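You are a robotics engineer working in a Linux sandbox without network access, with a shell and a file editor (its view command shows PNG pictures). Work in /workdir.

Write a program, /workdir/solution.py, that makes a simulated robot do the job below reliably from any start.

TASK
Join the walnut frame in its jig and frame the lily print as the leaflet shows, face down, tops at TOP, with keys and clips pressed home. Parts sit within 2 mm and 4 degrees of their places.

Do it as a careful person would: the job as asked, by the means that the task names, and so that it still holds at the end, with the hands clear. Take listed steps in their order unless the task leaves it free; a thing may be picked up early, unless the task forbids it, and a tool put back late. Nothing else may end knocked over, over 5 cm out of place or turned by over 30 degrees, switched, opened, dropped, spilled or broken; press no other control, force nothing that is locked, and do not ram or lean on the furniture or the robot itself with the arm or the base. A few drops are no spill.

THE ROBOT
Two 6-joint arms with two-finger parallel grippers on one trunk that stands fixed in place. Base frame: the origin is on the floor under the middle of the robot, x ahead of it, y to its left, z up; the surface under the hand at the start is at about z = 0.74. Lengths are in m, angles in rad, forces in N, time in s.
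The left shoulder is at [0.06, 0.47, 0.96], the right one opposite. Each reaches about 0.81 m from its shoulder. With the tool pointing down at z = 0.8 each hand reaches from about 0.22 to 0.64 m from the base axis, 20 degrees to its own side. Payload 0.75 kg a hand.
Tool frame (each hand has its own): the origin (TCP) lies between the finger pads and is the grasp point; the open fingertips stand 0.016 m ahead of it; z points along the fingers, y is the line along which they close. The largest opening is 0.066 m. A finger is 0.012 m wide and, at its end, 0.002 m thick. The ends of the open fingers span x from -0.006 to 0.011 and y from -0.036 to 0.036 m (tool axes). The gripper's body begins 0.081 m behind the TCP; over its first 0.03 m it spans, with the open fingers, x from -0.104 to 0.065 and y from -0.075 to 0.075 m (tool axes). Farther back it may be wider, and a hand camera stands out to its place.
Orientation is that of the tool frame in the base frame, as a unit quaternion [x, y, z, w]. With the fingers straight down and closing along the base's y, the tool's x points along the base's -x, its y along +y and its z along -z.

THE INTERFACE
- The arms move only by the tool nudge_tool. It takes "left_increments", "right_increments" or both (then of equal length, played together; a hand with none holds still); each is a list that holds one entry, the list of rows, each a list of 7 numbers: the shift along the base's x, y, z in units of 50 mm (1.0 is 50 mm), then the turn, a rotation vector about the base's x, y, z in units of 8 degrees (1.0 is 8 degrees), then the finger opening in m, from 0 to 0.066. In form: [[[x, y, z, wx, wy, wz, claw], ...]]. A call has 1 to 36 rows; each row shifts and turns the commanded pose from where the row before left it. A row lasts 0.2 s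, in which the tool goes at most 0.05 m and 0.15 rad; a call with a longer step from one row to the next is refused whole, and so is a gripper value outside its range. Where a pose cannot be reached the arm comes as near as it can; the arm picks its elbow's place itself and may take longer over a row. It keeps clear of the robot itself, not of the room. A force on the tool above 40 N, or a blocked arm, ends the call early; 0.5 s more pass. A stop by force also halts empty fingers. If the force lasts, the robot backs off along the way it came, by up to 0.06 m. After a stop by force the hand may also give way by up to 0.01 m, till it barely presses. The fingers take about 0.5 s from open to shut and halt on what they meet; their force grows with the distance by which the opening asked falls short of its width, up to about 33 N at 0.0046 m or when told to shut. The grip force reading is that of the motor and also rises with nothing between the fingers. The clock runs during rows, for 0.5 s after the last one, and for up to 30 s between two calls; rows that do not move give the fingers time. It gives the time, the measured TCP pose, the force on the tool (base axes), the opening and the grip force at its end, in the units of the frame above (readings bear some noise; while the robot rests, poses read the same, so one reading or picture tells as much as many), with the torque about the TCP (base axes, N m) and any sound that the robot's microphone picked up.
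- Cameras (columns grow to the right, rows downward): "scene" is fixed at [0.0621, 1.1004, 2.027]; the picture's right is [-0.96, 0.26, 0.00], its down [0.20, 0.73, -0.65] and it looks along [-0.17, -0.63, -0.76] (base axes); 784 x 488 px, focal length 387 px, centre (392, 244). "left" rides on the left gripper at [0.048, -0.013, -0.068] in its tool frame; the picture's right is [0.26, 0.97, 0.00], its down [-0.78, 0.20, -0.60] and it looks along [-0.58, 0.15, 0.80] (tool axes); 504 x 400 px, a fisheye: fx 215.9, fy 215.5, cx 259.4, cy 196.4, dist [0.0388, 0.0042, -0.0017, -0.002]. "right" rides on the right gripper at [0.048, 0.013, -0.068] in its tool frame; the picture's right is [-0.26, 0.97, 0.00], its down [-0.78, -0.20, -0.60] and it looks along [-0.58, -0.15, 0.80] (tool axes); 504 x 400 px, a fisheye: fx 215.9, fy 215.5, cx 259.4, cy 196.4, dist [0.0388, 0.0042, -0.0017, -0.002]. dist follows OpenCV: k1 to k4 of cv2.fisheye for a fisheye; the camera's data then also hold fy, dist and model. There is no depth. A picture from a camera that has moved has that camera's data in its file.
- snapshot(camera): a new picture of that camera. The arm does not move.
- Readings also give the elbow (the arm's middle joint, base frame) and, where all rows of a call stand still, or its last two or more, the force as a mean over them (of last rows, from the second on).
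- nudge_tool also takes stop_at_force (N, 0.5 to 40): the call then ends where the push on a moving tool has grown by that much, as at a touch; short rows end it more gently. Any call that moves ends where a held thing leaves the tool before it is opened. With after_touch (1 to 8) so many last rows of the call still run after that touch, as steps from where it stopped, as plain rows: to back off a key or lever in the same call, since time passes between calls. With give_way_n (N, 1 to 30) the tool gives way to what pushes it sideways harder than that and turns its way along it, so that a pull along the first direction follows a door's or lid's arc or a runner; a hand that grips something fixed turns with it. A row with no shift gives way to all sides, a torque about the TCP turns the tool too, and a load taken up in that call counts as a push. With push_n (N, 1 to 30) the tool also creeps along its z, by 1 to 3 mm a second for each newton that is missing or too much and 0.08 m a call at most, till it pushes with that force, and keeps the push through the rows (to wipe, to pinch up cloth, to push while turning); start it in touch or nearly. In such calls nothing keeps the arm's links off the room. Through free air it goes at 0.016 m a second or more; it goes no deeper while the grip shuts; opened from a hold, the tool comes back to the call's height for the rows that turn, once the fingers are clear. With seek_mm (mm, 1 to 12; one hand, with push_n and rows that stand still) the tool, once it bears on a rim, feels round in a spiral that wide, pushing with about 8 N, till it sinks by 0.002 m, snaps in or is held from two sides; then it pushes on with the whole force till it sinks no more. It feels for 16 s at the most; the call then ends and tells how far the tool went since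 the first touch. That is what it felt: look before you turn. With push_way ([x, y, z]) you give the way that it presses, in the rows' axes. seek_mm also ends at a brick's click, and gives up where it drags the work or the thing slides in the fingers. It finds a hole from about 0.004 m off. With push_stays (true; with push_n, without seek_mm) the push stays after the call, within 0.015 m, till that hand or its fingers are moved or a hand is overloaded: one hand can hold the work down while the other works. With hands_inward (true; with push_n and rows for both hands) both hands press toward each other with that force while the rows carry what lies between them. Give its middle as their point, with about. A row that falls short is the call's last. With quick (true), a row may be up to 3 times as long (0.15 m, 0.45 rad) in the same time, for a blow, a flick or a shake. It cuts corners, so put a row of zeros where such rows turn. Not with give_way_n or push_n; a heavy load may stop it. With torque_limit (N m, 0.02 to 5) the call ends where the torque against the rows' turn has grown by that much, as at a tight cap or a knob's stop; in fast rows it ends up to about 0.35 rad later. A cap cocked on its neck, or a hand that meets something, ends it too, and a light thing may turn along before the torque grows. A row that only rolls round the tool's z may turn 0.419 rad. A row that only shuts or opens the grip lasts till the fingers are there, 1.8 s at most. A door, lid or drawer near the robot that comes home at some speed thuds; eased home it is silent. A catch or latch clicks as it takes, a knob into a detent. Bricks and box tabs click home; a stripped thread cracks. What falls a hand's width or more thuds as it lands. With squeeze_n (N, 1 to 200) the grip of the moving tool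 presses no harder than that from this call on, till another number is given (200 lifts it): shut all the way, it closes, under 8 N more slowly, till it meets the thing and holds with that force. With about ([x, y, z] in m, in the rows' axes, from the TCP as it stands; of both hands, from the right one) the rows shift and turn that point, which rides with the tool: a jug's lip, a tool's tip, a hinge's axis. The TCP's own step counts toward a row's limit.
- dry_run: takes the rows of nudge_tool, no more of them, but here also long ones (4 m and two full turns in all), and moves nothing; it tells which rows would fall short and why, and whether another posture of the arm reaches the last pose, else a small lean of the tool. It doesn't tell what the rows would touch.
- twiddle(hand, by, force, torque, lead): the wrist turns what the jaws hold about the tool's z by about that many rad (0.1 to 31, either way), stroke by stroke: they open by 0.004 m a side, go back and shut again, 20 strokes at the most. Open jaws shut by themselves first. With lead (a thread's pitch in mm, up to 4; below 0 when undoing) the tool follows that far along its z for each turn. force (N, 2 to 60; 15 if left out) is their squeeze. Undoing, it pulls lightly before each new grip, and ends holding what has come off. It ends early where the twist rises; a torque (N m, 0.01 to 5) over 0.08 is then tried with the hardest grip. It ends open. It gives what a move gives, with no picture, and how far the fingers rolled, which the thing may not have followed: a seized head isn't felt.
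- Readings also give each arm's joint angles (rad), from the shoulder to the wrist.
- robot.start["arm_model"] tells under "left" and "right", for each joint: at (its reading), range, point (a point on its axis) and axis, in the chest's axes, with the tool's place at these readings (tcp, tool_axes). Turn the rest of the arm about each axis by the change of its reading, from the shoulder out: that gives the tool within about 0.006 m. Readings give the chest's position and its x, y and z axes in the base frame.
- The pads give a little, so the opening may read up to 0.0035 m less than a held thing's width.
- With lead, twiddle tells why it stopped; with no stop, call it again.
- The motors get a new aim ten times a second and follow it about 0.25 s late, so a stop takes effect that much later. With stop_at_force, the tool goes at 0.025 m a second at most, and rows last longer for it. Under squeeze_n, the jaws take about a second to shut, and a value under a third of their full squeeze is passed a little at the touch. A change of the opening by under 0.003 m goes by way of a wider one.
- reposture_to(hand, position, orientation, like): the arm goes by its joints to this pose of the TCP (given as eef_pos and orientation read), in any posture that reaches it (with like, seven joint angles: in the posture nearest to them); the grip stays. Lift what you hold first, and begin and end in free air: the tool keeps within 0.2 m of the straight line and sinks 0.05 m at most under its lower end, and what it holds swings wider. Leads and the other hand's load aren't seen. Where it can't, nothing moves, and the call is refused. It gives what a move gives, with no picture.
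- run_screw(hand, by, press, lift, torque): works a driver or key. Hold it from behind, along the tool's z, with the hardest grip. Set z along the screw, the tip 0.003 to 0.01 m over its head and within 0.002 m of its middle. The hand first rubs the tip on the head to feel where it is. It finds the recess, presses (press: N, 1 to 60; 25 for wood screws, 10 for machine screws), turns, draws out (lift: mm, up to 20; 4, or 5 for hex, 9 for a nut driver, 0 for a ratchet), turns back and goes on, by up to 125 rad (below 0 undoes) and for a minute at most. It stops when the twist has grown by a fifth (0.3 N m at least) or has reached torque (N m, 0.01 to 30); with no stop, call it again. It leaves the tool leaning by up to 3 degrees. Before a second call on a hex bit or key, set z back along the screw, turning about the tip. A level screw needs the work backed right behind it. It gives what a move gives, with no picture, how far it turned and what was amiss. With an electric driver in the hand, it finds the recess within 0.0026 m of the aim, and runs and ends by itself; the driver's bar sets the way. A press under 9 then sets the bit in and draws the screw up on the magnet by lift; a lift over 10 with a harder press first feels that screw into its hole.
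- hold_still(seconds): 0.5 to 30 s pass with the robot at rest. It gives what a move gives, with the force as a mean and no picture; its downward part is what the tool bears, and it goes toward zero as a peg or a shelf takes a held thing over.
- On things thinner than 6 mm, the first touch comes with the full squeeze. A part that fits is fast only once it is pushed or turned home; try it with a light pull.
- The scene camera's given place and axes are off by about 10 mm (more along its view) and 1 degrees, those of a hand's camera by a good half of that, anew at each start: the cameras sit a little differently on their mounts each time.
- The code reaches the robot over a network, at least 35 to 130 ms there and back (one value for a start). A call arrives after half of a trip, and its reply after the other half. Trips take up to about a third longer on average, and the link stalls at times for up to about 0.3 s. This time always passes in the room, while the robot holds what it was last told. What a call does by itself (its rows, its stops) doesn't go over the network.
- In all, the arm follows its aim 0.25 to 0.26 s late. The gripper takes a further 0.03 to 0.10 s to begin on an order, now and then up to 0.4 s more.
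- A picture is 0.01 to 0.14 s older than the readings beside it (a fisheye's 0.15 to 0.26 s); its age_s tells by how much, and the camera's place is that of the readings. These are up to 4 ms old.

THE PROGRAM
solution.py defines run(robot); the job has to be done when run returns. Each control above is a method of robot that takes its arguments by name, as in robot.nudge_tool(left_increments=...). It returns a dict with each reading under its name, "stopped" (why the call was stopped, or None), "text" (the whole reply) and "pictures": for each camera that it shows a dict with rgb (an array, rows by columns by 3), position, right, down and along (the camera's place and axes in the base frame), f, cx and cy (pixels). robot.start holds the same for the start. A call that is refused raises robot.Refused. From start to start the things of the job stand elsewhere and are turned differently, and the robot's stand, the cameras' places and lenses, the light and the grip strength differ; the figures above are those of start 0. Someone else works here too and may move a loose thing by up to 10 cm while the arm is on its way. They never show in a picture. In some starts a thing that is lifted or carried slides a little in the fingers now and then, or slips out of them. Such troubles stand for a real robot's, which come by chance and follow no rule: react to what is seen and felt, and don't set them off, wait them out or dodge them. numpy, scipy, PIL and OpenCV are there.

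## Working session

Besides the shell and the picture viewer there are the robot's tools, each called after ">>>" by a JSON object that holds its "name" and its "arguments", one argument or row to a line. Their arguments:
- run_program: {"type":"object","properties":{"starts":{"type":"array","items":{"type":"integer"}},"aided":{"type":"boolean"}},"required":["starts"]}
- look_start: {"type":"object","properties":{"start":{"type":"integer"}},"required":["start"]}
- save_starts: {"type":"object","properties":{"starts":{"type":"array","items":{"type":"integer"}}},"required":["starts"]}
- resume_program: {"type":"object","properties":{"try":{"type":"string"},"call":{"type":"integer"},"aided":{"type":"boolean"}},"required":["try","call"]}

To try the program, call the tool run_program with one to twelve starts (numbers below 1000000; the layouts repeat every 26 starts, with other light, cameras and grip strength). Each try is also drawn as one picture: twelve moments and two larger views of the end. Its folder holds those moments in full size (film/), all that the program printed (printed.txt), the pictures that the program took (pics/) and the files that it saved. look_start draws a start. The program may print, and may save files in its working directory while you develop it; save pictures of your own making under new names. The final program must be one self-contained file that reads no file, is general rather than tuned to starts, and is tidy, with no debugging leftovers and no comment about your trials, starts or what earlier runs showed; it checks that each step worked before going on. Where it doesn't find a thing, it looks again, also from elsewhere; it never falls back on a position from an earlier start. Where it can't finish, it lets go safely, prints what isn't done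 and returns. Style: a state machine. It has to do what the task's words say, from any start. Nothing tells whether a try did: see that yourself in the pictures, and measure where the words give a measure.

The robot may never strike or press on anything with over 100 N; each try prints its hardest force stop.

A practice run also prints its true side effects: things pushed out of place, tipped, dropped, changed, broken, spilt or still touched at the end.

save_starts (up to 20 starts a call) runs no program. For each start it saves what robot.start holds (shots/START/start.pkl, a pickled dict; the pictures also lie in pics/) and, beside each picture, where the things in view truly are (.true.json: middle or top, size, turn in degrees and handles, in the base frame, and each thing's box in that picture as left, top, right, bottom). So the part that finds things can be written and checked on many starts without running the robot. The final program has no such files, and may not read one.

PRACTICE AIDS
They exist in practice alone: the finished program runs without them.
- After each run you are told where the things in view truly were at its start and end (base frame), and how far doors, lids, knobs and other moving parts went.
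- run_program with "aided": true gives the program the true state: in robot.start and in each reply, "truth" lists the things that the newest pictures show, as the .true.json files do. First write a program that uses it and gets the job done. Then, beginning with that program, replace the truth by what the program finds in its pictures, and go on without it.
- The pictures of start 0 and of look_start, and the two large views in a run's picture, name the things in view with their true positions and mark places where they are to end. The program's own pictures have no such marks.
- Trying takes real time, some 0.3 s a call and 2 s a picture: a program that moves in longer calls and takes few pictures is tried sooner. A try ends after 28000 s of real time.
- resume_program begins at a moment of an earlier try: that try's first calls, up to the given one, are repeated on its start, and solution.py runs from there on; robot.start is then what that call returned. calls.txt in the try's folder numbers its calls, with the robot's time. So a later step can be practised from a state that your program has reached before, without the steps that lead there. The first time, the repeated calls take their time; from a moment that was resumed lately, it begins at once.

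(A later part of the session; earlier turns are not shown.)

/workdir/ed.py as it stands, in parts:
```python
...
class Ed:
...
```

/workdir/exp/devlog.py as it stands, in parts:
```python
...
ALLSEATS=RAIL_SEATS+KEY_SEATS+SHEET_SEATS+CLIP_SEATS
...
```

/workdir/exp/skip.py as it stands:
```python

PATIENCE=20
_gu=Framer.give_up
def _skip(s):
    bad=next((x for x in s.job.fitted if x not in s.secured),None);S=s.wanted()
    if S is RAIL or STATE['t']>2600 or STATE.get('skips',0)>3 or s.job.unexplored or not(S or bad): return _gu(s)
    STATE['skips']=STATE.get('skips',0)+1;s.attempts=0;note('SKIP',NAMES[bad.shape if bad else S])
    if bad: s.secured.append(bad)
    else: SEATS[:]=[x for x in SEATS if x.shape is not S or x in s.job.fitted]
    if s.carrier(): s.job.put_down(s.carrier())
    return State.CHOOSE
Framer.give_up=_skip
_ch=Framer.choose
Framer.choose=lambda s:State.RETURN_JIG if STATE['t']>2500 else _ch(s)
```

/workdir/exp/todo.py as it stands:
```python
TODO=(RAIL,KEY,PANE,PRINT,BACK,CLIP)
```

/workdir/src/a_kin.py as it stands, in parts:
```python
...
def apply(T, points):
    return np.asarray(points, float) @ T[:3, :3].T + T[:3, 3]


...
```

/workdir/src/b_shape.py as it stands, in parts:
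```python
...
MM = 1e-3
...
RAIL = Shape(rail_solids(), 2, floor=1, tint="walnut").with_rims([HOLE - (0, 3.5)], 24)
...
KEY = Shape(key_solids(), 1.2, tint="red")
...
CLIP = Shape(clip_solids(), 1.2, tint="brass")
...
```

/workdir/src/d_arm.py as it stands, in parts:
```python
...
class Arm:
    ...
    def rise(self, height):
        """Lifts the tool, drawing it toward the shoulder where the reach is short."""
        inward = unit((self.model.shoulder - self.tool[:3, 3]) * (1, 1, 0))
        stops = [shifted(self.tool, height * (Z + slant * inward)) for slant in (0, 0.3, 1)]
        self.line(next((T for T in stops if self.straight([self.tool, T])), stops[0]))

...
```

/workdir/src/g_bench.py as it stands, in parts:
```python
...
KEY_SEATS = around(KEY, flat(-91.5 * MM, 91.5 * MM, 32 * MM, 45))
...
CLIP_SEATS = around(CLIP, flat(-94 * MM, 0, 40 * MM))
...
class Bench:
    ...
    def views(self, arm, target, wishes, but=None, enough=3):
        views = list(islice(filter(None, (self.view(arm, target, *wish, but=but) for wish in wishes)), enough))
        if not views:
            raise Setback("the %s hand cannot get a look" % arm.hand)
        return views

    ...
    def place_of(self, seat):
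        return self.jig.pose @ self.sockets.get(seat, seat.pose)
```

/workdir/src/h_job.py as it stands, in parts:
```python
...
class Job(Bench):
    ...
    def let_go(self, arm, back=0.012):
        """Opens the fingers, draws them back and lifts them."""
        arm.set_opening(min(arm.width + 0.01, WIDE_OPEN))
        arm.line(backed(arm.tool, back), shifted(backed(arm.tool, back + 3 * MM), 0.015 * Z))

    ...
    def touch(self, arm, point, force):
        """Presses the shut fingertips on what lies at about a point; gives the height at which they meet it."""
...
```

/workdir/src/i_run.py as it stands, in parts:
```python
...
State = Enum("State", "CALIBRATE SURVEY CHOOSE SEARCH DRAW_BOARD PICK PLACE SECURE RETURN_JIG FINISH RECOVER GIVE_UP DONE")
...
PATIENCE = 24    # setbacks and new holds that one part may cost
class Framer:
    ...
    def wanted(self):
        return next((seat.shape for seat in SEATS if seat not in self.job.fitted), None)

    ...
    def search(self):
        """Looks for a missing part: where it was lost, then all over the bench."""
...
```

```bash
cd /workdir; for r in 035_start37:722 035_start45:682 036_start58:957 036_start58:987 038_start61:653 038_start76:814 039_start79:673; do d=${r%:*}; c=${r#*:}; echo == $r; grep -n -B4 -A9 " c$c v.*pop" runs/$d/log.txt | grep -v "fit_on_bench" | cut -c1-120; done; echo; grep -E "^(feel|push)? ?(69[3-9]|70[0-3]|85[0-9]) " runs/039_start66/res.txt
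```

```text
== 035_start37:722
205-1316 c715 v152 PLAN CLIP (324.8 -61.8 782.0 y-20.2 t0.5) right cost 0.3 w 7/23 lean 0>0 seat 11 0.7s
206-1321 c718 v153   f150 <lambda> CLIP 0.58 151 [-0.6 0.3 -0.5|-0.4 0.3 -0.3]
207-1326 c721 v153 TEXT None heard: snap
208-1326 c721 v153   grip 6.9
209:1330 c722 v153 TEXT None heard: pop
210-1347 c730 v156   f151 track_jig FRAME 0.61 973 [-0.2 2.1 0.0|0.0 0.0 0.1]
211-1347 c730 v156   f152 small CLIP 0.62 423 [-8.6 1.5 -0.2|-0.1 -0.2 -2.0]
212-1347 c730 v156     (324.9 -61.8 781.9 y-1.9 t0.3) 0.86
213-1358 c736 v156 TEXT None heard: snap
214-1358 c736 v156   touch 2.18
215-1361 c738 v156 CHECKPOINT 13 738
216-1379 c745 v159   f153 small CLIP 0.65 423 [-5.1 -0.8 -2.8|-2.2 -1.1 1.7]
217-1379 c745 v159     (432.8 323.8 758.1 y1.7 t2.5) 0.84
218-1379 c745 v159   f154 track_board BOARD 0.59 608 [0.2 -0.2 -0.4|0.2 -0.1 -0.1]
== 035_start45:682
190-1238 c672 v139   f143 track_jig FRAME 0.63 317 [-1.6 0.7 -0.2|-0.0 0.0 0.0]
191-1238 c672 v139   f144 track_socket None 0.71 24 [0.4 0.0 -0.0|0.0 -0.0 0.0]
192-1247 c678 v139   feel True 4 [0.1 -0.3 2.4|-0.1 0.1 0.1]
193-1250 c680 v139 TEXT None heard: snap
194:1251 c682 v139 TEXT None heard: pop
195-1266 c689 v142   f145 track_jig FRAME 0.67 1117 [1.2 -0.4 -0.0|-0.0 0.0 0.0]
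196-1266 c689 v142   f146 small CLIP 0.66 429 [-7.2 -2.1 -3.2|-1.4 -0.2 -2.3]
197-1266 c689 v142     (352.4 -120.7 778.6 y-2.3 t1.4) 0.84
198-1268 c690 v142 CHECKPOINT 13 690
199-1280 c696 v145   f147 small CLIP 0.6 449 [-22.5 9.6 1.1|97.5 25.4 20.4]
200-1280 c696 v145     (445.8 101.9 756.1 y28.7 t100.0) 0.76
201-1280 c696 v145   f148 track_board BOARD 0.55 526 [-0.8 -0.7 -0.4|0.1 -0.1 0.2]
202-1280 c696 v145 PLAN CLIP (445.8 101.9 756.1 y28.7 t100.0) left cost 13.23 w 31/37 lean 26>26 seat (438.0 -87.4 786.0
203-1287 c699 v146   f149 <lambda> CLIP 0.64 137 [-0.1 -0.8 -0.3|-0.4 -0.1 2.0]
== 036_start58:957
264-1827 c949 v202   grip 6.6
265-1837 c953 v203   f179 track_load CLIP 0.91 0 [0.3 -0.6 -2.2|-0.1 -6.1 -0.3]
266-1837 c953 v203   f180 track_jig FRAME 0.59 255 [-1.0 -0.4 -0.0|-0.0 -0.0 0.3]
267-1837 c953 v203   f181 track_socket None 0.78 24 [0.1 0.3 0.0|-0.0 0.0 -0.0]
268:1843 c957 v203 TEXT None heard: pop
269-1843 c957 v203   feel True 3 [-0.5 -0.8 2.3|-0.1 -0.2 -0.1]
270-1845 c959 v203 TEXT None heard: snap
271-1861 c968 v206   f182 track_jig FRAME 0.58 1072 [1.9 -0.1 -0.0|-0.0 0.0 -0.1]
272-1861 c968 v206   f183 small CLIP 0.63 428 [-6.2 -0.8 -1.8|0.5 -0.2 -2.0]
273-1861 c968 v206     (369.9 -7.6 780.2 y-2.0 t0.5) 0.69
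274-1862 c969 v206 CHECKPOINT 12 969
275-1874 c975 v209   f184 small CLIP 0.58 434 [-4.4 -2.3 -0.1|-6.3 15.5 31.1]
276-1874 c975 v209     (471.3 181.3 746.9 y31.1 t16.6) 0.78
277-1874 c975 v209   f185 track_board BOARD 0.67 795 [0.5 -0.2 -0.9|0.1 -0.0 -0.0]
== 036_start58:987
278-1874 c975 v209 PLAN CLIP (471.3 181.3 746.9 y31.1 t16.6) left cost 3.59 w 7/17 lean 20>19 seat (430.9 -0.2 787.1 y-1
279-1889 c978 v210   f186 <lambda> CLIP 0.6 151 [-0.2 -0.5 -0.9|0.1 0.2 -0.5]
280-1893 c981 v210   grip 6.6
281-1904 c985 v211   f187 track_load CLIP 0.9 0 [0.1 0.2 -0.2|-0.4 0.1 0.0]
282:1909 c987 v211 TEXT None heard: pop
283-1916 c993 v211   settle 7 [ 0.9 -0.5  1.8]
284-1934 c1002 v214   f188 small CLIP 0.69 439 [3.2 8.8 0.9|12.0 11.3 -105.0]
285-1934 c1002 v214     (432.6 -0.4 789.3 y-105.8 t14.2) 0.61
286-1934 c1002 v214 PLAN CLIP (432.6 -0.4 789.3 y-105.8 t14.2) right cost 0.69 w 7/23 lean 14>0 seat 14 0.5s
287-1942 c1005 v215   f189 <lambda> CLIP 0.63 153 [-0.9 -1.0 -0.1|0.5 0.1 -0.2]
288-1949 c1010 v215   grip 6.9
289-1959 c1014 v216   f190 track_load CLIP 0.9 0 [0.1 0.8 -0.3|-1.4 0.0 0.0]
290-1959 c1014 v216   f191 track_jig FRAME 0.63 269 [-2.3 -0.4 0.2|-0.0 -0.0 0.1]
291-1959 c1014 v216   f192 track_socket None 0.4 24 [0.1 -0.1 0.0|0.0 -0.0 -0.0]
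== 038_start61:653
185-1158 c644 v137   f139 track_jig FRAME 0.56 317 [-1.6 2.1 -0.4|-0.0 -0.0 0.3]
186-1158 c644 v137   f140 track_socket None 0.75 24 [-0.4 0.1 -0.0|-0.0 0.0 -0.0]
187-1166 c650 v137   feel True 3 [0.8 0.3 2.8|0.0 -0.0 0.0]
188-1168 c652 v137 TEXT None heard: snap
189:1169 c653 v137 TEXT None heard: pop
190-1184 c661 v140   f141 track_jig FRAME 0.7 890 [0.5 -0.4 -0.0|0.0 -0.0 -0.3]
191-1184 c661 v140   f142 small CLIP 0.66 419 [-7.5 -0.8 -2.8|-4.3 1.0 -0.9]
192-1184 c661 v140     (330.0 -66.3 778.8 y-0.9 t4.4) 0.82
193-1186 c662 v140 CHECKPOINT 13 662
194-1199 c668 v143   f143 small CLIP 0.63 437 [5.1 4.0 -3.1|-4.0 2.1 -145.1]
195-1199 c668 v143     (459.9 191.3 757.7 y-145.1 t3.4) 0.82
196-1199 c668 v143   f144 track_board BOARD 0.7 957 [-1.3 -0.1 -0.0|0.3 0.0 0.0]
197-1199 c668 v143 PLAN CLIP (459.9 191.3 757.7 y-145.1 t3.4) left cost 3.78 w 7/23 lean 4>23 seat (433.6 -33.1 787.0 y1
198-1211 c671 v144   f145 <lambda> CLIP 0.69 153 [-0.6 0.4 0.4|-0.5 0.0 0.8]
== 038_start76:814
235-1529 c799 v167   f162 track_jig FRAME 0.57 275 [-0.4 -0.8 -0.2|-0.0 -0.0 0.2]
236-1529 c799 v167   f163 track_socket None 0.8 24 [0.3 0.0 -0.0|-0.0 -0.0 -0.0]
237-1543 c808 v167   feel True 6 [-0.6 0.5 3.4|0.2 0.1 0.1]
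238-1548 c813 v167 TEXT None heard: snap
239:1549 c814 v167 TEXT None heard: pop
240-1565 c822 v170   f164 track_jig FRAME 0.69 620 [0.6 -0.4 0.0|-0.0 -0.0 0.1]
241-1565 c822 v170   f165 small CLIP 0.69 434 [9.8 0.0 -2.3|-1.2 -1.3 176.5]
242-1565 c822 v170     (547.8 -40.2 779.5 y176.5 t1.2) 0.71
243-1567 c823 v170 CHECKPOINT 15 823
244-1570 c825 v171   f166 track_jig FRAME 0.67 427 [0.5 0.4 -0.2|-0.0 0.0 -0.2]
245-1599 c848 v172   f167 track_jig FRAME 0.61 439 [2.4 -4.2 -0.2|-0.0 0.0 -0.4]
246-1602 c849 v172 END 15
== 039_start79:673
192-1176 c664 v138   f142 track_socket None 0.75 24 [0.2 -0.6 -0.0|0.0 0.0 0.0]
193-1186 c671 v138   feel True 3 [-0.0 0.5 3.3|-0.1 0.0 0.1]
194-1187 c672 v138 TEXT None heard: snap
195:1188 c673 v138 TEXT None heard: pop
197-1204 c681 v141   f144 small CLIP 0.65 412 [-7.8 0.2 -2.4|-1.6 0.1 -2.8]
198-1204 c681 v141     (361.5 -57.1 779.7 y-2.8 t1.6) 0.85
199-1206 c682 v141 CHECKPOINT 13 682
200-1217 c688 v144   f145 small CLIP 0.71 433 [-0.3 4.5 -1.3|11.6 15.2 -71.5]
201-1217 c688 v144     (501.7 127.1 745.7 y-72.1 t17.9) 0.87
202-1217 c688 v144   f146 track_board BOARD 0.67 558 [1.1 0.9 -0.4|0.2 -0.0 0.1]
203-1217 c688 v144 PLAN CLIP (501.7 127.1 745.7 y-72.1 t17.9) left cost 3.57 w 7/23 lean 24>25 seat (420.8 -49.1 787.1 y
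204-1227 c691 v145   f147 <lambda> CLIP 0.57 153 [-1.3 0.1 0.4|-0.3 -0.9 0.7]

feel 694 [-0.9 0.3 6.8|0.1 0.1 -0.3] [0. 0.] [-8.2  8.2 -1.2]
feel 695 [0.1 -0.4 6.1|-0.0 -0.0 0.1] [0. 0.] [-4.7  4.2 -0.7]
feel 696 [1.0 -1.5 5.6|-0.5 -0.2 -0.0] [0. 0.] [ 7.1 -6.8  1.4]
feel 697 [0.6 -1.0 5.7|-0.6 -0.4 0.0] [0. 0.] [ 10.  -10.1  -2. ]
feel 698 [-1.0 0.3 3.7|-0.2 0.1 -0.0] [0. 0.] [ 10.7 -10.5  -1.7]
feel 699 [-1.6 0.4 1.4|0.2 0.3 -0.3] [0. 0.] [-11.1  12.2  -2.9]
702 l line let_go [ 0. -1. -0.  0. -5. -4.] [ 0.8 -1.   0.9]
703 l travel <genexpr> [-6. -7.  6. -7.  7.  4.] [0.7 3.9 1. ]
feel 851 [-0.2 -0.8 6.6|-0.1 -0.1 0.2] [0. 0.] [-0.5  0.  -1.4]
feel 852 [-0.3 -0.3 4.7|-0.2 -0.2 0.1] [0. 0.] [-2.1 -0.7 -1.4]
feel 853 [0.5 -0.1 1.9|-0.0 -0.1 0.1] [0. 0.] [ 0.5 -0.5 -1.3]
push 854 [0.3 0.4 10.0|0.1 -0.3 0.2] 0.0 [-8.5 -6.1  7.2]
push 855 [0.1 0.4 8.9|0.2 -0.1 0.1] 2.9 [-17.3 -11.2  12.5]
858 r line let_go [-0.  4. -9. -8.  5.  7.] [ 0.8 -0.2 -0.3]
859 r travel <genexpr> [-0.  0. -1.  4.  0. -4.] [-0.2  0.2 -0.2]
```

```bash
cd /workdir; cat t83.py; cat > t90.py <<'E'
import sys,pickle,numpy as np
def load(f):
    o=[]
    with open(f,'rb') as h:
        while 1:
            try:o.append(pickle.load(h))
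            except Exception: return o
for r in sys.argv[1:]:
    d,v0=r.split(':');V=load('runs/%s/views.pkl'%d);print('==',r);last=None
    for n in range(int(v0),len(V)):
        t=V[n]['truth'] or [];t=t.get('things',t) if isinstance(t,dict) else t
        if n==int(v0): print([x for x in t if 'clip' in str(x)][0]) if r==sys.argv[1] else 0
        s=[]
        for x in t:
            nm=x.get('name') or ''
            if 'clip' in nm or 'key' in nm:
                p=x.get('middle') or x.get('top')
                if p[2]>.77 and p[2]<.79: s.append('%s%d,%d,%.1f'%('c' if 'clip' in nm else 'k',p[0]*1e3,p[1]*1e3,p[2]*1e3))
        if n<int(v0)+3 or n>len(V)-3: print(n,' '.join(s))
E
python3 t90.py 035_start45:139 036_start58:202 036_start58:211 038_start61:137 038_start76:167 039_start79:138
```

```text
from off import *
W=sys.argv[1]
for r in sys.argv[2:]:
    L=load(r);last=None;out=[]
    for i,e in enumerate(L):
        for x in things(e,W):
            v=np.r_[np.array(x['centre'])*1e3,x['yaw']]
            if last is None or np.abs(v-last).max()>1.5: out.append('v%d/%d:%.0f,%.0f,%.0f,%.0f'%(i,e['t'],*v));last=v
    print(r,' '.join(out))
== 035_start45:139
{'name': 'retaining clip', 'centre': [0.365, -0.1, 0.813], 'size': [0.012, 0.031, 0.018], 'yaw': -92.0, 'tilt': 2, 'foot_top_z': [0.804, 0.823]}Traceback (most recent call last):
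  File "/workdir/t90.py", line 18, in <module>
    if p[2]>.77 and p[2]<.79: s.append('%s%d,%d,%.1f'%('c' if 'clip' in nm else 'k',p[0]*1e3,p[1]*1e3,p[2]*1e3))
       ~^^^
TypeError: 'NoneType' object is not subscriptable
```

```bash
cd /workdir; sed -i "s/p=x.get('middle') or x.get('top')/p=x['centre']/" t90.py; python3 t90.py 035_start45:139 036_start58:202 036_start58:211 038_start61:137 038_start76:167 039_start79:138
```

```text
== 035_start45:139
{'name': 'retaining clip', 'centre': [0.365, -0.1, 0.813], 'size': [0.012, 0.031, 0.018], 'yaw': -92.0, 'tilt': 2, 'foot_top_z': [0.804, 0.823]}
139 k358,-25,773.0 k355,-209,773.0 k541,-29,773.0 k538,-212,773.0
140 k358,-26,773.0 c449,-33,783.0 k355,-209,773.0 k541,-29,773.0 c362,-118,783.0 k538,-212,773.0
141 k358,-26,773.0 c449,-33,783.0 k355,-209,773.0 c362,-118,783.0 k538,-212,773.0
169 k358,-26,773.0 c449,-33,783.0 k355,-209,773.0 c533,-120,783.0 k541,-29,773.0 c362,-118,783.0 k538,-212,773.0 c446,-204,783.0
170 k460,-26,773.0 c551,-34,783.0 k456,-209,773.0 c635,-122,783.0 k643,-31,773.0 c464,-118,783.0 k639,-214,773.0 c548,-205,783.0
== 036_start58:202
202 k549,72,773.0 k360,-104,773.0
203 k367,79,773.0 k360,-104,773.0
204 k550,72,773.0 c458,69,784.0 k367,78,773.0 k361,-105,776.0 c370,-13,785.0
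243 c458,69,785.0 k367,78,773.0 k361,-105,773.0 c370,-13,785.0
244 c551,68,785.0 k462,80,773.0 k451,-103,773.0 c462,-11,785.0 c510,-14,789.0
== 036_start58:211
211 k361,-105,776.0 c370,-13,785.0
212 c458,69,783.0 k367,78,773.0 k360,-105,773.0 c370,-14,785.0
213 k550,72,773.0 c458,69,783.0 k367,78,773.0 k360,-105,773.0 c370,-14,785.0
243 c458,69,785.0 k367,78,773.0 k361,-105,773.0 c370,-13,785.0
244 c551,68,785.0 k462,80,773.0 k451,-103,773.0 c462,-11,785.0 c510,-14,789.0
== 038_start61:137
137 k340,29,773.0 k334,-154,773.0 k516,-160,773.0
138 c342,-62,783.0 k333,-154,773.0 c431,20,783.0 k516,-160,773.0
139 k340,29,773.0 c342,-62,783.0 k333,-154,773.0 k516,-160,773.0
167 k340,29,773.0 c342,-63,783.0 k333,-154,773.0 c431,19,783.0 k516,-161,773.0 c425,-152,783.0 k523,22,773.0 c513,-69,783.0
168 k410,25,773.0 c411,-66,783.0 k401,-158,773.0 c501,15,783.0 k584,-167,773.0 c493,-156,783.0 k593,16,773.0 c582,-75,783.0
== 038_start76:167
167 k360,-124,773.0 c452,-121,783.0 k367,59,773.0 c458,50,783.0 k550,53,773.0 c370,-32,783.0
168 k360,-124,773.0 c452,-121,783.0 c458,50,783.0 k550,53,773.0 c541,-38,783.0 k543,-130,773.0 c370,-32,783.0
169 k360,-124,773.0 c452,-121,783.0 k367,59,773.0 c458,50,783.0 k550,53,773.0 c541,-38,783.0 c370,-32,783.0
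171 k360,-124,773.0 c452,-121,783.0 k367,59,773.0 c458,50,783.0 k550,53,773.0 c541,-38,783.0 k543,-130,773.0 c370,-32,783.0
172 k451,-127,773.0 c543,-125,783.0 k459,56,773.0 c550,46,783.0 k642,48,773.0 c631,-43,783.0 k634,-135,773.0 c461,-35,783.0
== 039_start79:138
138 k363,30,773.0 k355,-153,773.0 k546,22,773.0 k538,-161,773.0
139 k355,-153,773.0 c454,20,783.0 c365,-61,783.0 k538,-161,773.0
140 k363,30,773.0 k355,-153,773.0 c454,20,783.0 c365,-61,783.0 k538,-161,773.0
177 k363,30,773.0 c536,-69,783.0 k355,-153,773.0 c454,20,783.0 c365,-61,783.0 k538,-161,773.0 c447,-151,783.0
178 k461,26,773.0 c633,-75,783.0 k451,-157,773.0 c552,15,783.0 c462,-65,783.0 k634,-167,773.0 c543,-156,783.0
```

```bash
cd /workdir; grep -h "heard" runs/0[0-3]*/log.txt | sed 's/.*heard: //' | sort | uniq -c; head -30 src/a_kin.py; cat ed.py; python3 - <<'E'
import glob,re
for f in sorted(glob.glob('/workdir/runs/03[3-9]_*/log.txt')):
    ck=0;seq=[]
    for l in open(f):
        if 'CHECKPOINT' in l or 'SETBACK' in l:
            if seq and any(s!='S' for s in seq) and (4<=ck<8 or ck>=11): print(f[14:-8],'key' if ck<8 else 'clip',' '.join(seq),'X' if 'SETBACK' in l else '',end=' | ') if ck>=11 else 0
            seq=[]
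            m=re.search(r'CHECKPOINT (\d+) ',l)
            if m: ck=int(m[1])
        elif ' touch ' in l: seq.append(l.split()[-1])
        elif 'snap' in l: seq.append('S')
E
```

```text
     33 pop
      3 pop; stops so far: 1, the hardest at 40 N
    607 snap
      3 snap; stops so far: 1, the hardest at 40 N
      1 thud
from collections import Counter, namedtuple
from contextlib import suppress
from copy import copy
from enum import Enum
from functools import cached_property, partial
from itertools import islice, product, starmap

import cv2
import numpy as np
from scipy.linalg import block_diag
from scipy.spatial import ConvexHull
from scipy.spatial.transform import Rotation

HANDS = ("left", "right")
X, Y, Z = np.eye(3)


# ---------------------------------------------------------------- geometry

def unit(v):
    v = np.asarray(v, float)
    return v / np.maximum(np.linalg.norm(v, axis=-1, keepdims=True), 1e-12)


def norm(v):
    return float(np.linalg.norm(v))


def rot(vector):
    return cv2.Rodrigues(np.asarray(vector, float))[0]
import re
class Ed:
    def __init__(s,f): s.f='/workdir/'+(f if '/' in f else 'src/'+f);s.s=open(s.f).read()
    def __enter__(s): return s
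    def __exit__(s,*a):
        if a[0] is None: open(s.f,'w').write(s.s)
    def r(s,a,b):
        assert a in s.s,('missing',s.f,a[:80]);s.s=s.s.replace(a,b)
    def d(s,name,new):
        m=re.search(r'^( *)(def|class) %s\b.*?(?=^\1[^\s)]|^[^\s)]|\Z)'%name,s.s,re.S|re.M);assert m,name
        old=m.group(0);tail=old[len(old.rstrip('\n')):];s.s=s.s[:m.start()]+(new.strip('\n')+tail if new else '')+s.s[m.end():]
033_start15 clip S 0.71  | 033_start22 clip S 0.59  | 033_start25 clip S 1.64  | 033_start25 clip 2.1 X | 033_start25 clip 2.04 X | 033_start25 clip S 0.54  | 033_start7 clip S 1.19  | 033_start7 clip S 0.86  | 033_start7 clip 2.57 X | 033_start8 clip S 0.53  | 035_start28 clip S 1.53  | 035_start33 clip 2.03 X | 035_start37 clip S S 2.18  | 035_start42 clip S 0.95  | 035_start45 clip S 1.23  | 035_start50 clip S 1.76  | 035_start50 clip S 1.26  | 036_start26 clip S 1.92  | 036_start27 clip S 1.06  | 036_start29 clip S 1.56  | 036_start51 clip 1.11 X | 036_start51 clip 0.69 X | 036_start51 clip 1.8 X | 036_start51 clip 2.36 X | 036_start58 clip 6.96 X | 036_start59 clip 2.0 X | 037_start40 clip S 1.82 1.78 1.91 X | 037_start40 clip 1.8 1.92 1.76 X | 037_start40 clip 2.12 1.78 1.75 X | 037_start40 clip 1.7 1.82 2.02 X | 037_start40 clip 1.83 1.91 1.92 X | 037_start40 clip 1.93 1.91 2.04 X | 037_start40 clip 1.95 1.9 2.06 X | 037_start40 clip 1.68 1.81 1.9 X | 037_start40 clip 1.74 1.89 1.83 X | 037_start40 clip 2.02 1.84 1.82 X | 037_start40 clip 1.98 1.82 1.91 X | 037_start40 clip 1.96 1.87 1.85 X | 037_start40 clip 2.18 2.0 1.64 X | 037_start40 clip 2.04 1.79 1.91 X | 037_start40 clip 1.83 1.94 1.96 X | 037_start40 clip 1.9 2.04 1.93 X | 037_start40 clip 1.81 1.82 1.85 X | 037_start40 clip 2.13 2.0 1.76 X | 037_start40 clip 1.77 1.91 1.9 X | 037_start58 clip 3.23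 X | 038_start62 clip S 1.1  | 038_start64 clip S 1.73  | 038_start64 clip S 1.96  | 039_start63 clip S 2.04  | 039_start84 clip 1.36 X | 
```

```bash
cd /workdir; cat > p1.py <<'E'
from ed import *
with Ed('d_arm.py') as e:
    e.r("self.cast, self.snaps = np.zeros(3, np.float32), 0","self.cast = np.zeros(3, np.float32)\n        self.snaps, self.pops, self.popped_last = 0, 0, False")
    e.d('listen','''
    def listen(self, reply):
        """Keys and clips snap as they catch, and pop as they come loose."""
        heard = " ".join(line for line in reply["text"].split("\\n") if "heard" in line)
        if "pop" in heard:
            self.pops, self.popped_last = self.pops + 1, True
        elif "snap" in heard or "click" in heard:
            self.snaps, self.popped_last = self.snaps + 1, False

    def caught_since(self, snaps):
        return self.snaps > snaps and not self.popped_last
''')
with Ed('h_job.py') as e:
    e.r("self.snapped[target.seat] = arm.snaps > snaps","self.snapped[target.seat], self.pressings[target.seat] = arm.caught_since(snaps), 0")
    e.r("""speed=0.03)
        self.let_go(arm)

    def stand_sheet""","""speed=0.03)
        self.snapped[seat] = False
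        self.let_go(arm)

    def stand_sheet""")
    e.d('press_home','''
    def press_home(self, arm, seat):
        """Presses on a key or clip in its hole; tells whether it snaps in, or else lies low and goes no deeper."""
        snaps = arm.snaps
        self.pressings[seat] += 1
        for aside in (0, 4 * MM, -4 * MM):
            proud = self.touch(arm, apply(self.place_of(seat), (aside, 0, seat.shape.high[2])), 16)
            if arm.snaps > snaps or abs(proud) > 4 * MM or self.pressings[seat] > 3:
                break
        arm.rise(0.03)
        self.snapped[seat] = arm.caught_since(snaps)
        return -4 * MM < proud < (4 if self.snapped[seat] else min(self.pressings[seat], 4)) * MM

    def doubt(self, seat):
        """Marks a key or clip that was home for one more press."""
        self.snapped[seat], self.pressings[seat] = False, 3
''')
with Ed('i_run.py') as e:
    e.r('State = Enum("State", "CALIBRATE SURVEY CHOOSE SEARCH DRAW_BOARD PICK PLACE SECURE RETURN_JIG FINISH RECOVER GIVE_UP DONE")',
        'State = Enum("State", "CALIBRATE SURVEY CHOOSE SEARCH DRAW_BOARD PICK PLACE SECURE RECHECK RETURN_JIG FINISH "\n                      "RECOVER GIVE_UP DONE")')
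    e.r("self.placings = self.pushes = 0","self.placings = self.pushes = self.pops = 0")
    e.r("""        if not self.wanted():
            return State.RETURN_JIG
""","""        if self.wanted() not in (KEY, CLIP) and self.pops < min(sum(arm.pops for arm in self.job.arms), PATIENCE):
            return State.RECHECK
        if not self.wanted():
            return State.RETURN_JIG
""")
    e.r("""    def return_jig(self):""","""    def recheck(self):
        \"\"\"A pop has been heard, so that any key or clip may have sprung out of its catch: all are secured anew.\"\"\"
        self.pops = sum(arm.pops for arm in self.job.arms)
        for seat in KEY_SEATS + CLIP_SEATS:
            if seat in self.secured:
                self.secured.remove(seat)
                self.job.doubt(seat)
        return State.CHOOSE

    def return_jig(self):""")
E
PYTHONPATH=. python3 p1.py; grep -n "class Body" -A16 src/b_shape.py
cat > exp/e40.py <<'E'
_run=run
_make=make
def make(robot,cls):
    job,res=_make(robot,cls)
    if res:
        job.left.pops=1
        for s in job.fitted: job.fitters[s]=job.left if ALLSEATS.index(s) in (4,5,11,12) else job.right
    return job,res
E
./mk.sh exp/e12.py exp/skip.py exp/todo.py exp/e40.py; grep "CHECKPOINT 15" runs/039_start{79,66}/log.txt
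```

```text
213:class Body:
214-    """A thing on the bench, or in a hand if its pose is given in the tool frame."""
215-
216-    def __init__(self, shape, at):
217-        self.shape, self.pose = shape, at
218-
219-    def __iter__(self):
220-        return iter((self.shape, self.pose))
221-
222-    @property
223-    def middle(self):
224-        return apply(self.pose, self.shape.middle)
runs/039_start79/log.txt:1509 c836 v176 CHECKPOINT 15 836
runs/039_start66/log.txt:1599 c865 v181 CHECKPOINT 15 865
```

>>> {"name": "resume_program", "arguments": {
  "try": "039_start79",
  "call": 836,
  "aided": true
}}

```text
start 79: the program ran to its end; ended at 1746 s after 152 calls; force stops 0; side effects: none; picture: runs/040_start79/film.png
truly, at the start (base frame, m): mitred rail middle [0.456, -0.275, 0.763], turned -171.0 degrees; mitred rail middle [0.54, -0.334, 0.763], turned 10.0 degrees; mitred rail middle [0.481, -0.489, 0.763], turned 104.0 degrees; mitred rail middle [0.632, -0.501, 0.759], turned -11.0 degrees; acrylic pane middle [0.547, 0.249, 0.831], turned -90.0 degrees; lily pond print middle [0.61, 0.249, 0.831], turned -90.0 degrees; hardboard back middle [0.676, 0.249, 0.831], turned -90.0 degrees; dovetail key middle [0.425, 0.369, 0.748], turned 121.0 degrees; dovetail key middle [0.355, 0.304, 0.748], turned -57.0 degrees; retaining clip middle [0.478, 0.274, 0.761], turned -90.0 degrees; dovetail key middle [0.425, 0.256, 0.759], turned -131.0 degrees; retaining clip middle [0.478, 0.224, 0.761], turned -90.0 degrees; dovetail key middle [0.454, 0.126, 0.748], turned -27.0 degrees; retaining clip middle [0.5, 0.114, 0.747], turned -161.0 degrees; squaring jig middle [0.55, -0.066, 0.755], turned -90.0 degrees; sheet board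 middle [0.545, 0.249, 0.756], turned -90.0 degrees
truly, at the end (base frame, m): mitred rail middle [0.541, -0.158, 0.769], turned -3.0 degrees; mitred rail middle [0.551, 0.023, 0.769], turned 177.0 degrees; mitred rail middle [0.456, -0.063, 0.769], turned -93.0 degrees; mitred rail middle [0.636, -0.073, 0.769], turned 87.0 degrees; hardboard back middle [0.545, -0.068, 0.78], turned -93.0 degrees; dovetail key middle [0.46, 0.029, 0.773], turned 177.0 degrees; retaining clip middle [0.631, -0.072, 0.783], turned 87.0 degrees; dovetail key middle [0.45, -0.154, 0.773], turned -92.0 degrees; retaining clip middle [0.551, 0.018, 0.783], turned 177.0 degrees; dovetail key middle [0.642, 0.019, 0.773], turned -94.0 degrees; retaining clip middle [0.461, -0.063, 0.783], turned -93.0 degrees; retaining clip middle [0.541, -0.153, 0.783], turned -3.0 degrees; moulding board middle [0.545, -0.363, 0.745], turned -80.0 degrees; sheet board middle [0.507, 0.251, 0.756], turned -89.0 degrees
```

```bash
cd /workdir; cat runs/040_start79/log.txt | cut -c1-140
```

```text
1509 c836 v-1 RESUMED 1508.6 1508.6
1516 c839 v0   f0 fit_on_bench FRAME 0.77 259 [-0.1 -2.7 -0.0|0.0 0.0 -0.0]
1528 c848 v0   touch 0.83
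1531 c850 v0 CHECKPOINT 8 850
1540 c853 v1   f1 fit_on_bench FRAME 0.58 234 [0.3 3.6 -0.0|-0.0 0.0 0.1]
1540 c853 v1   f2 fit_on_bench FRAME 0.6 233 [0.4 3.7 -0.4|0.0 0.0 0.1]
1551 c861 v1   touch 0.64
1554 c863 v1 CHECKPOINT 9 863
1558 c865 v2   f3 fit_on_bench FRAME 0.64 107 [-0.3 -1.3 0.0|-0.0 -0.0 -0.7]
1571 c875 v2   touch -0.11
1573 c877 v2 CHECKPOINT 10 877
1581 c880 v3   f4 fit_on_bench FRAME 0.58 127 [0.7 -0.7 0.0|0.0 -0.0 1.2]
1581 c880 v3   f5 fit_on_bench FRAME 0.6 152 [0.2 -0.3 1.0|0.0 0.0 1.2]
1596 c892 v3   touch -0.29
1599 c894 v3 CHECKPOINT 11 894
1610 c900 v6   f6 fit_on_bench FRAME 0.7 696 [0.0 0.5 -0.0|0.0 0.0 -0.6]
1610 c900 v6   f7 small CLIP 0.63 429 [1.3 8.0 -2.0|-0.9 0.9 -92.9]
1610 c900 v6     (459.9 33.3 780.0 y-92.9 t1.1) 0.7
1624 c910 v6   touch 0.94
1627 c912 v6 CHECKPOINT 12 912
1638 c918 v9   f8 fit_on_bench FRAME 0.68 1061 [0.5 -0.6 0.1|0.0 0.0 0.0]
1638 c918 v9   f9 small CLIP 0.67 410 [-7.9 -1.2 -1.6|-4.0 0.3 -2.0]
1638 c918 v9     (362.1 -56.9 780.4 y-2.0 t4.0) 0.84
1648 c924 v9 TEXT None heard: snap
1648 c924 v9   touch 1.84
1651 c926 v9 CHECKPOINT 13 926
1668 c933 v12   f10 fit_on_bench FRAME 0.69 756 [-1.5 1.3 -0.0|0.0 0.0 0.1]
1668 c933 v12   f11 small CLIP 0.66 420 [-1.2 -6.5 -3.0|2.2 1.6 87.1]
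1668 c933 v12     (450.7 -152.3 779.1 y87.1 t2.5) 0.79
1681 c941 v12   touch 0.98
1684 c943 v12 CHECKPOINT 14 943
1694 c949 v15   f12 fit_on_bench FRAME 0.73 519 [1.2 -0.4 -0.0|-0.0 -0.0 0.1]
1694 c949 v15   f13 small CLIP 0.67 422 [9.8 -0.4 -2.7|-2.0 -2.6 176.9]
1694 c949 v15     (549.7 -63.4 779.3 y176.9 t2.1) 0.8
1709 c960 v15   touch 0.2
1712 c962 v15 CHECKPOINT 15 962
1715 c964 v16   f14 fit_on_bench FRAME 0.65 459 [0.5 0.9 -0.2|-0.0 0.0 -0.2]
1742 c987 v17   f15 fit_on_bench FRAME 0.58 476 [2.0 -3.4 -0.2|-0.0 0.0 -0.6]
1742 c987 v17   f16 fit_on_bench FRAME 0.68 476 [2.6 -2.9 -1.4|-0.0 -0.0 -0.7]
1746 c988 v17 END 15
```

```bash
cd /workdir; cat > p2.py <<'E'
from ed import *
with Ed('h_job.py') as e:
    e.d('doubt','')
    e.d('press_home','''
    def press_home(self, arm, seat):
        """Presses on a key or clip in its hole; tells whether it has snapped in, or else lies low and goes no deeper."""
        snaps, was_home = arm.snaps, self.snapped.get(seat)
        self.pressings[seat] += 1
        for aside in (0, 4 * MM, -4 * MM):
            proud = self.touch(arm, apply(self.place_of(seat), (aside, 0, seat.shape.high[2])), 16)
            if was_home or arm.snaps > snaps or abs(proud) > 4 * MM:
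                break
        arm.rise(0.03)
        self.snapped[seat] = was_home or arm.caught_since(snaps)
        return -4 * MM < proud < (4 if self.snapped[seat] else min(self.pressings[seat], 3)) * MM
''')
    e.r("seat.shape is RAIL or self.snapped.get(seat) or self.press_home","seat.shape is RAIL or self.press_home")
with Ed('i_run.py') as e:
    e.r("""        for seat in KEY_SEATS + CLIP_SEATS:
            if seat in self.secured:
                self.secured.remove(seat)
                self.job.doubt(seat)
""","""        self.secured = [seat for seat in self.secured if seat.shape not in (KEY, CLIP)]
""")
E
PYTHONPATH=. python3 p2.py; sed -n '/def press_home/,/def draw_board/p' src/h_job.py; ls runs/039_start66; sed -n '698,702p' runs/039_start66/calls.txt | cut -c1-200; grep -c -i "snap\b" runs/039_start66/calls.txt; ./mk.sh exp/e12.py exp/skip.py exp/todo.py; OMP_NUM_THREADS=1 TMO=200 python3 mock.py 22 | tail -5
```

```text
    def press_home(self, arm, seat):
        """Presses on a key or clip in its hole; tells whether it has snapped in, or else lies low and goes no deeper."""
        snaps, was_home = arm.snaps, self.snapped.get(seat)
        self.pressings[seat] += 1
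        for aside in (0, 4 * MM, -4 * MM):
            proud = self.touch(arm, apply(self.place_of(seat), (aside, 0, seat.shape.high[2])), 16)
            if was_home or arm.snaps > snaps or abs(proud) > 4 * MM:
                break
        arm.rise(0.03)
        self.snapped[seat] = was_home or arm.caught_since(snaps)
        return -4 * MM < proud < (4 if self.snapped[seat] else min(self.pressings[seat], 3)) * MM

    def secure(self, seat):
        """Makes sure of a part that has been put in; one that is not right counts as loose again."""
        if seat.shape in SHEETS:
            return self.bed_sheet(seat)
        arm = self.fitters[seat]
        arm.opening = WIDE_OPEN
        check = {RAIL: self.check_rail, KEY: self.check_key, CLIP: self.check_clip}[seat.shape]
        if not (check(arm, seat) and (seat.shape is RAIL or self.press_home(arm, seat))):
            self.loose.insert(0, Body(seat.shape, self.jig.pose @ self.fitted.pop(seat)))
            raise Setback("a part is not home")

    def draw_board(self):
calls.txt
ck_0.pkl
ck_1.pkl
ck_10.pkl
ck_11.pkl
ck_12.pkl
ck_13.pkl
ck_14.pkl
ck_15.pkl
ck_2.pkl
ck_3.pkl
ck_4.pkl
ck_5.pkl
ck_6.pkl
ck_7.pkl
ck_8.pkl
ck_9.pkl
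film
film.png
fits.pkl
log.txt
pics
plays.pkl
printed.txt
res.txt
solution.py
start.pkl
views.pkl
698 1276.9 s nudge_tool
699 1278.1 s nudge_tool
700 1278.9 s nudge_tool
701 1280.2 s nudge_tool
702 1282.2 s nudge_tool
0
22 done 15 1201s cpu 42 r3r.r2r2r7r1k0k.k2k.k4k.k6p2p2b3c1c2c.c1c.c5 
```

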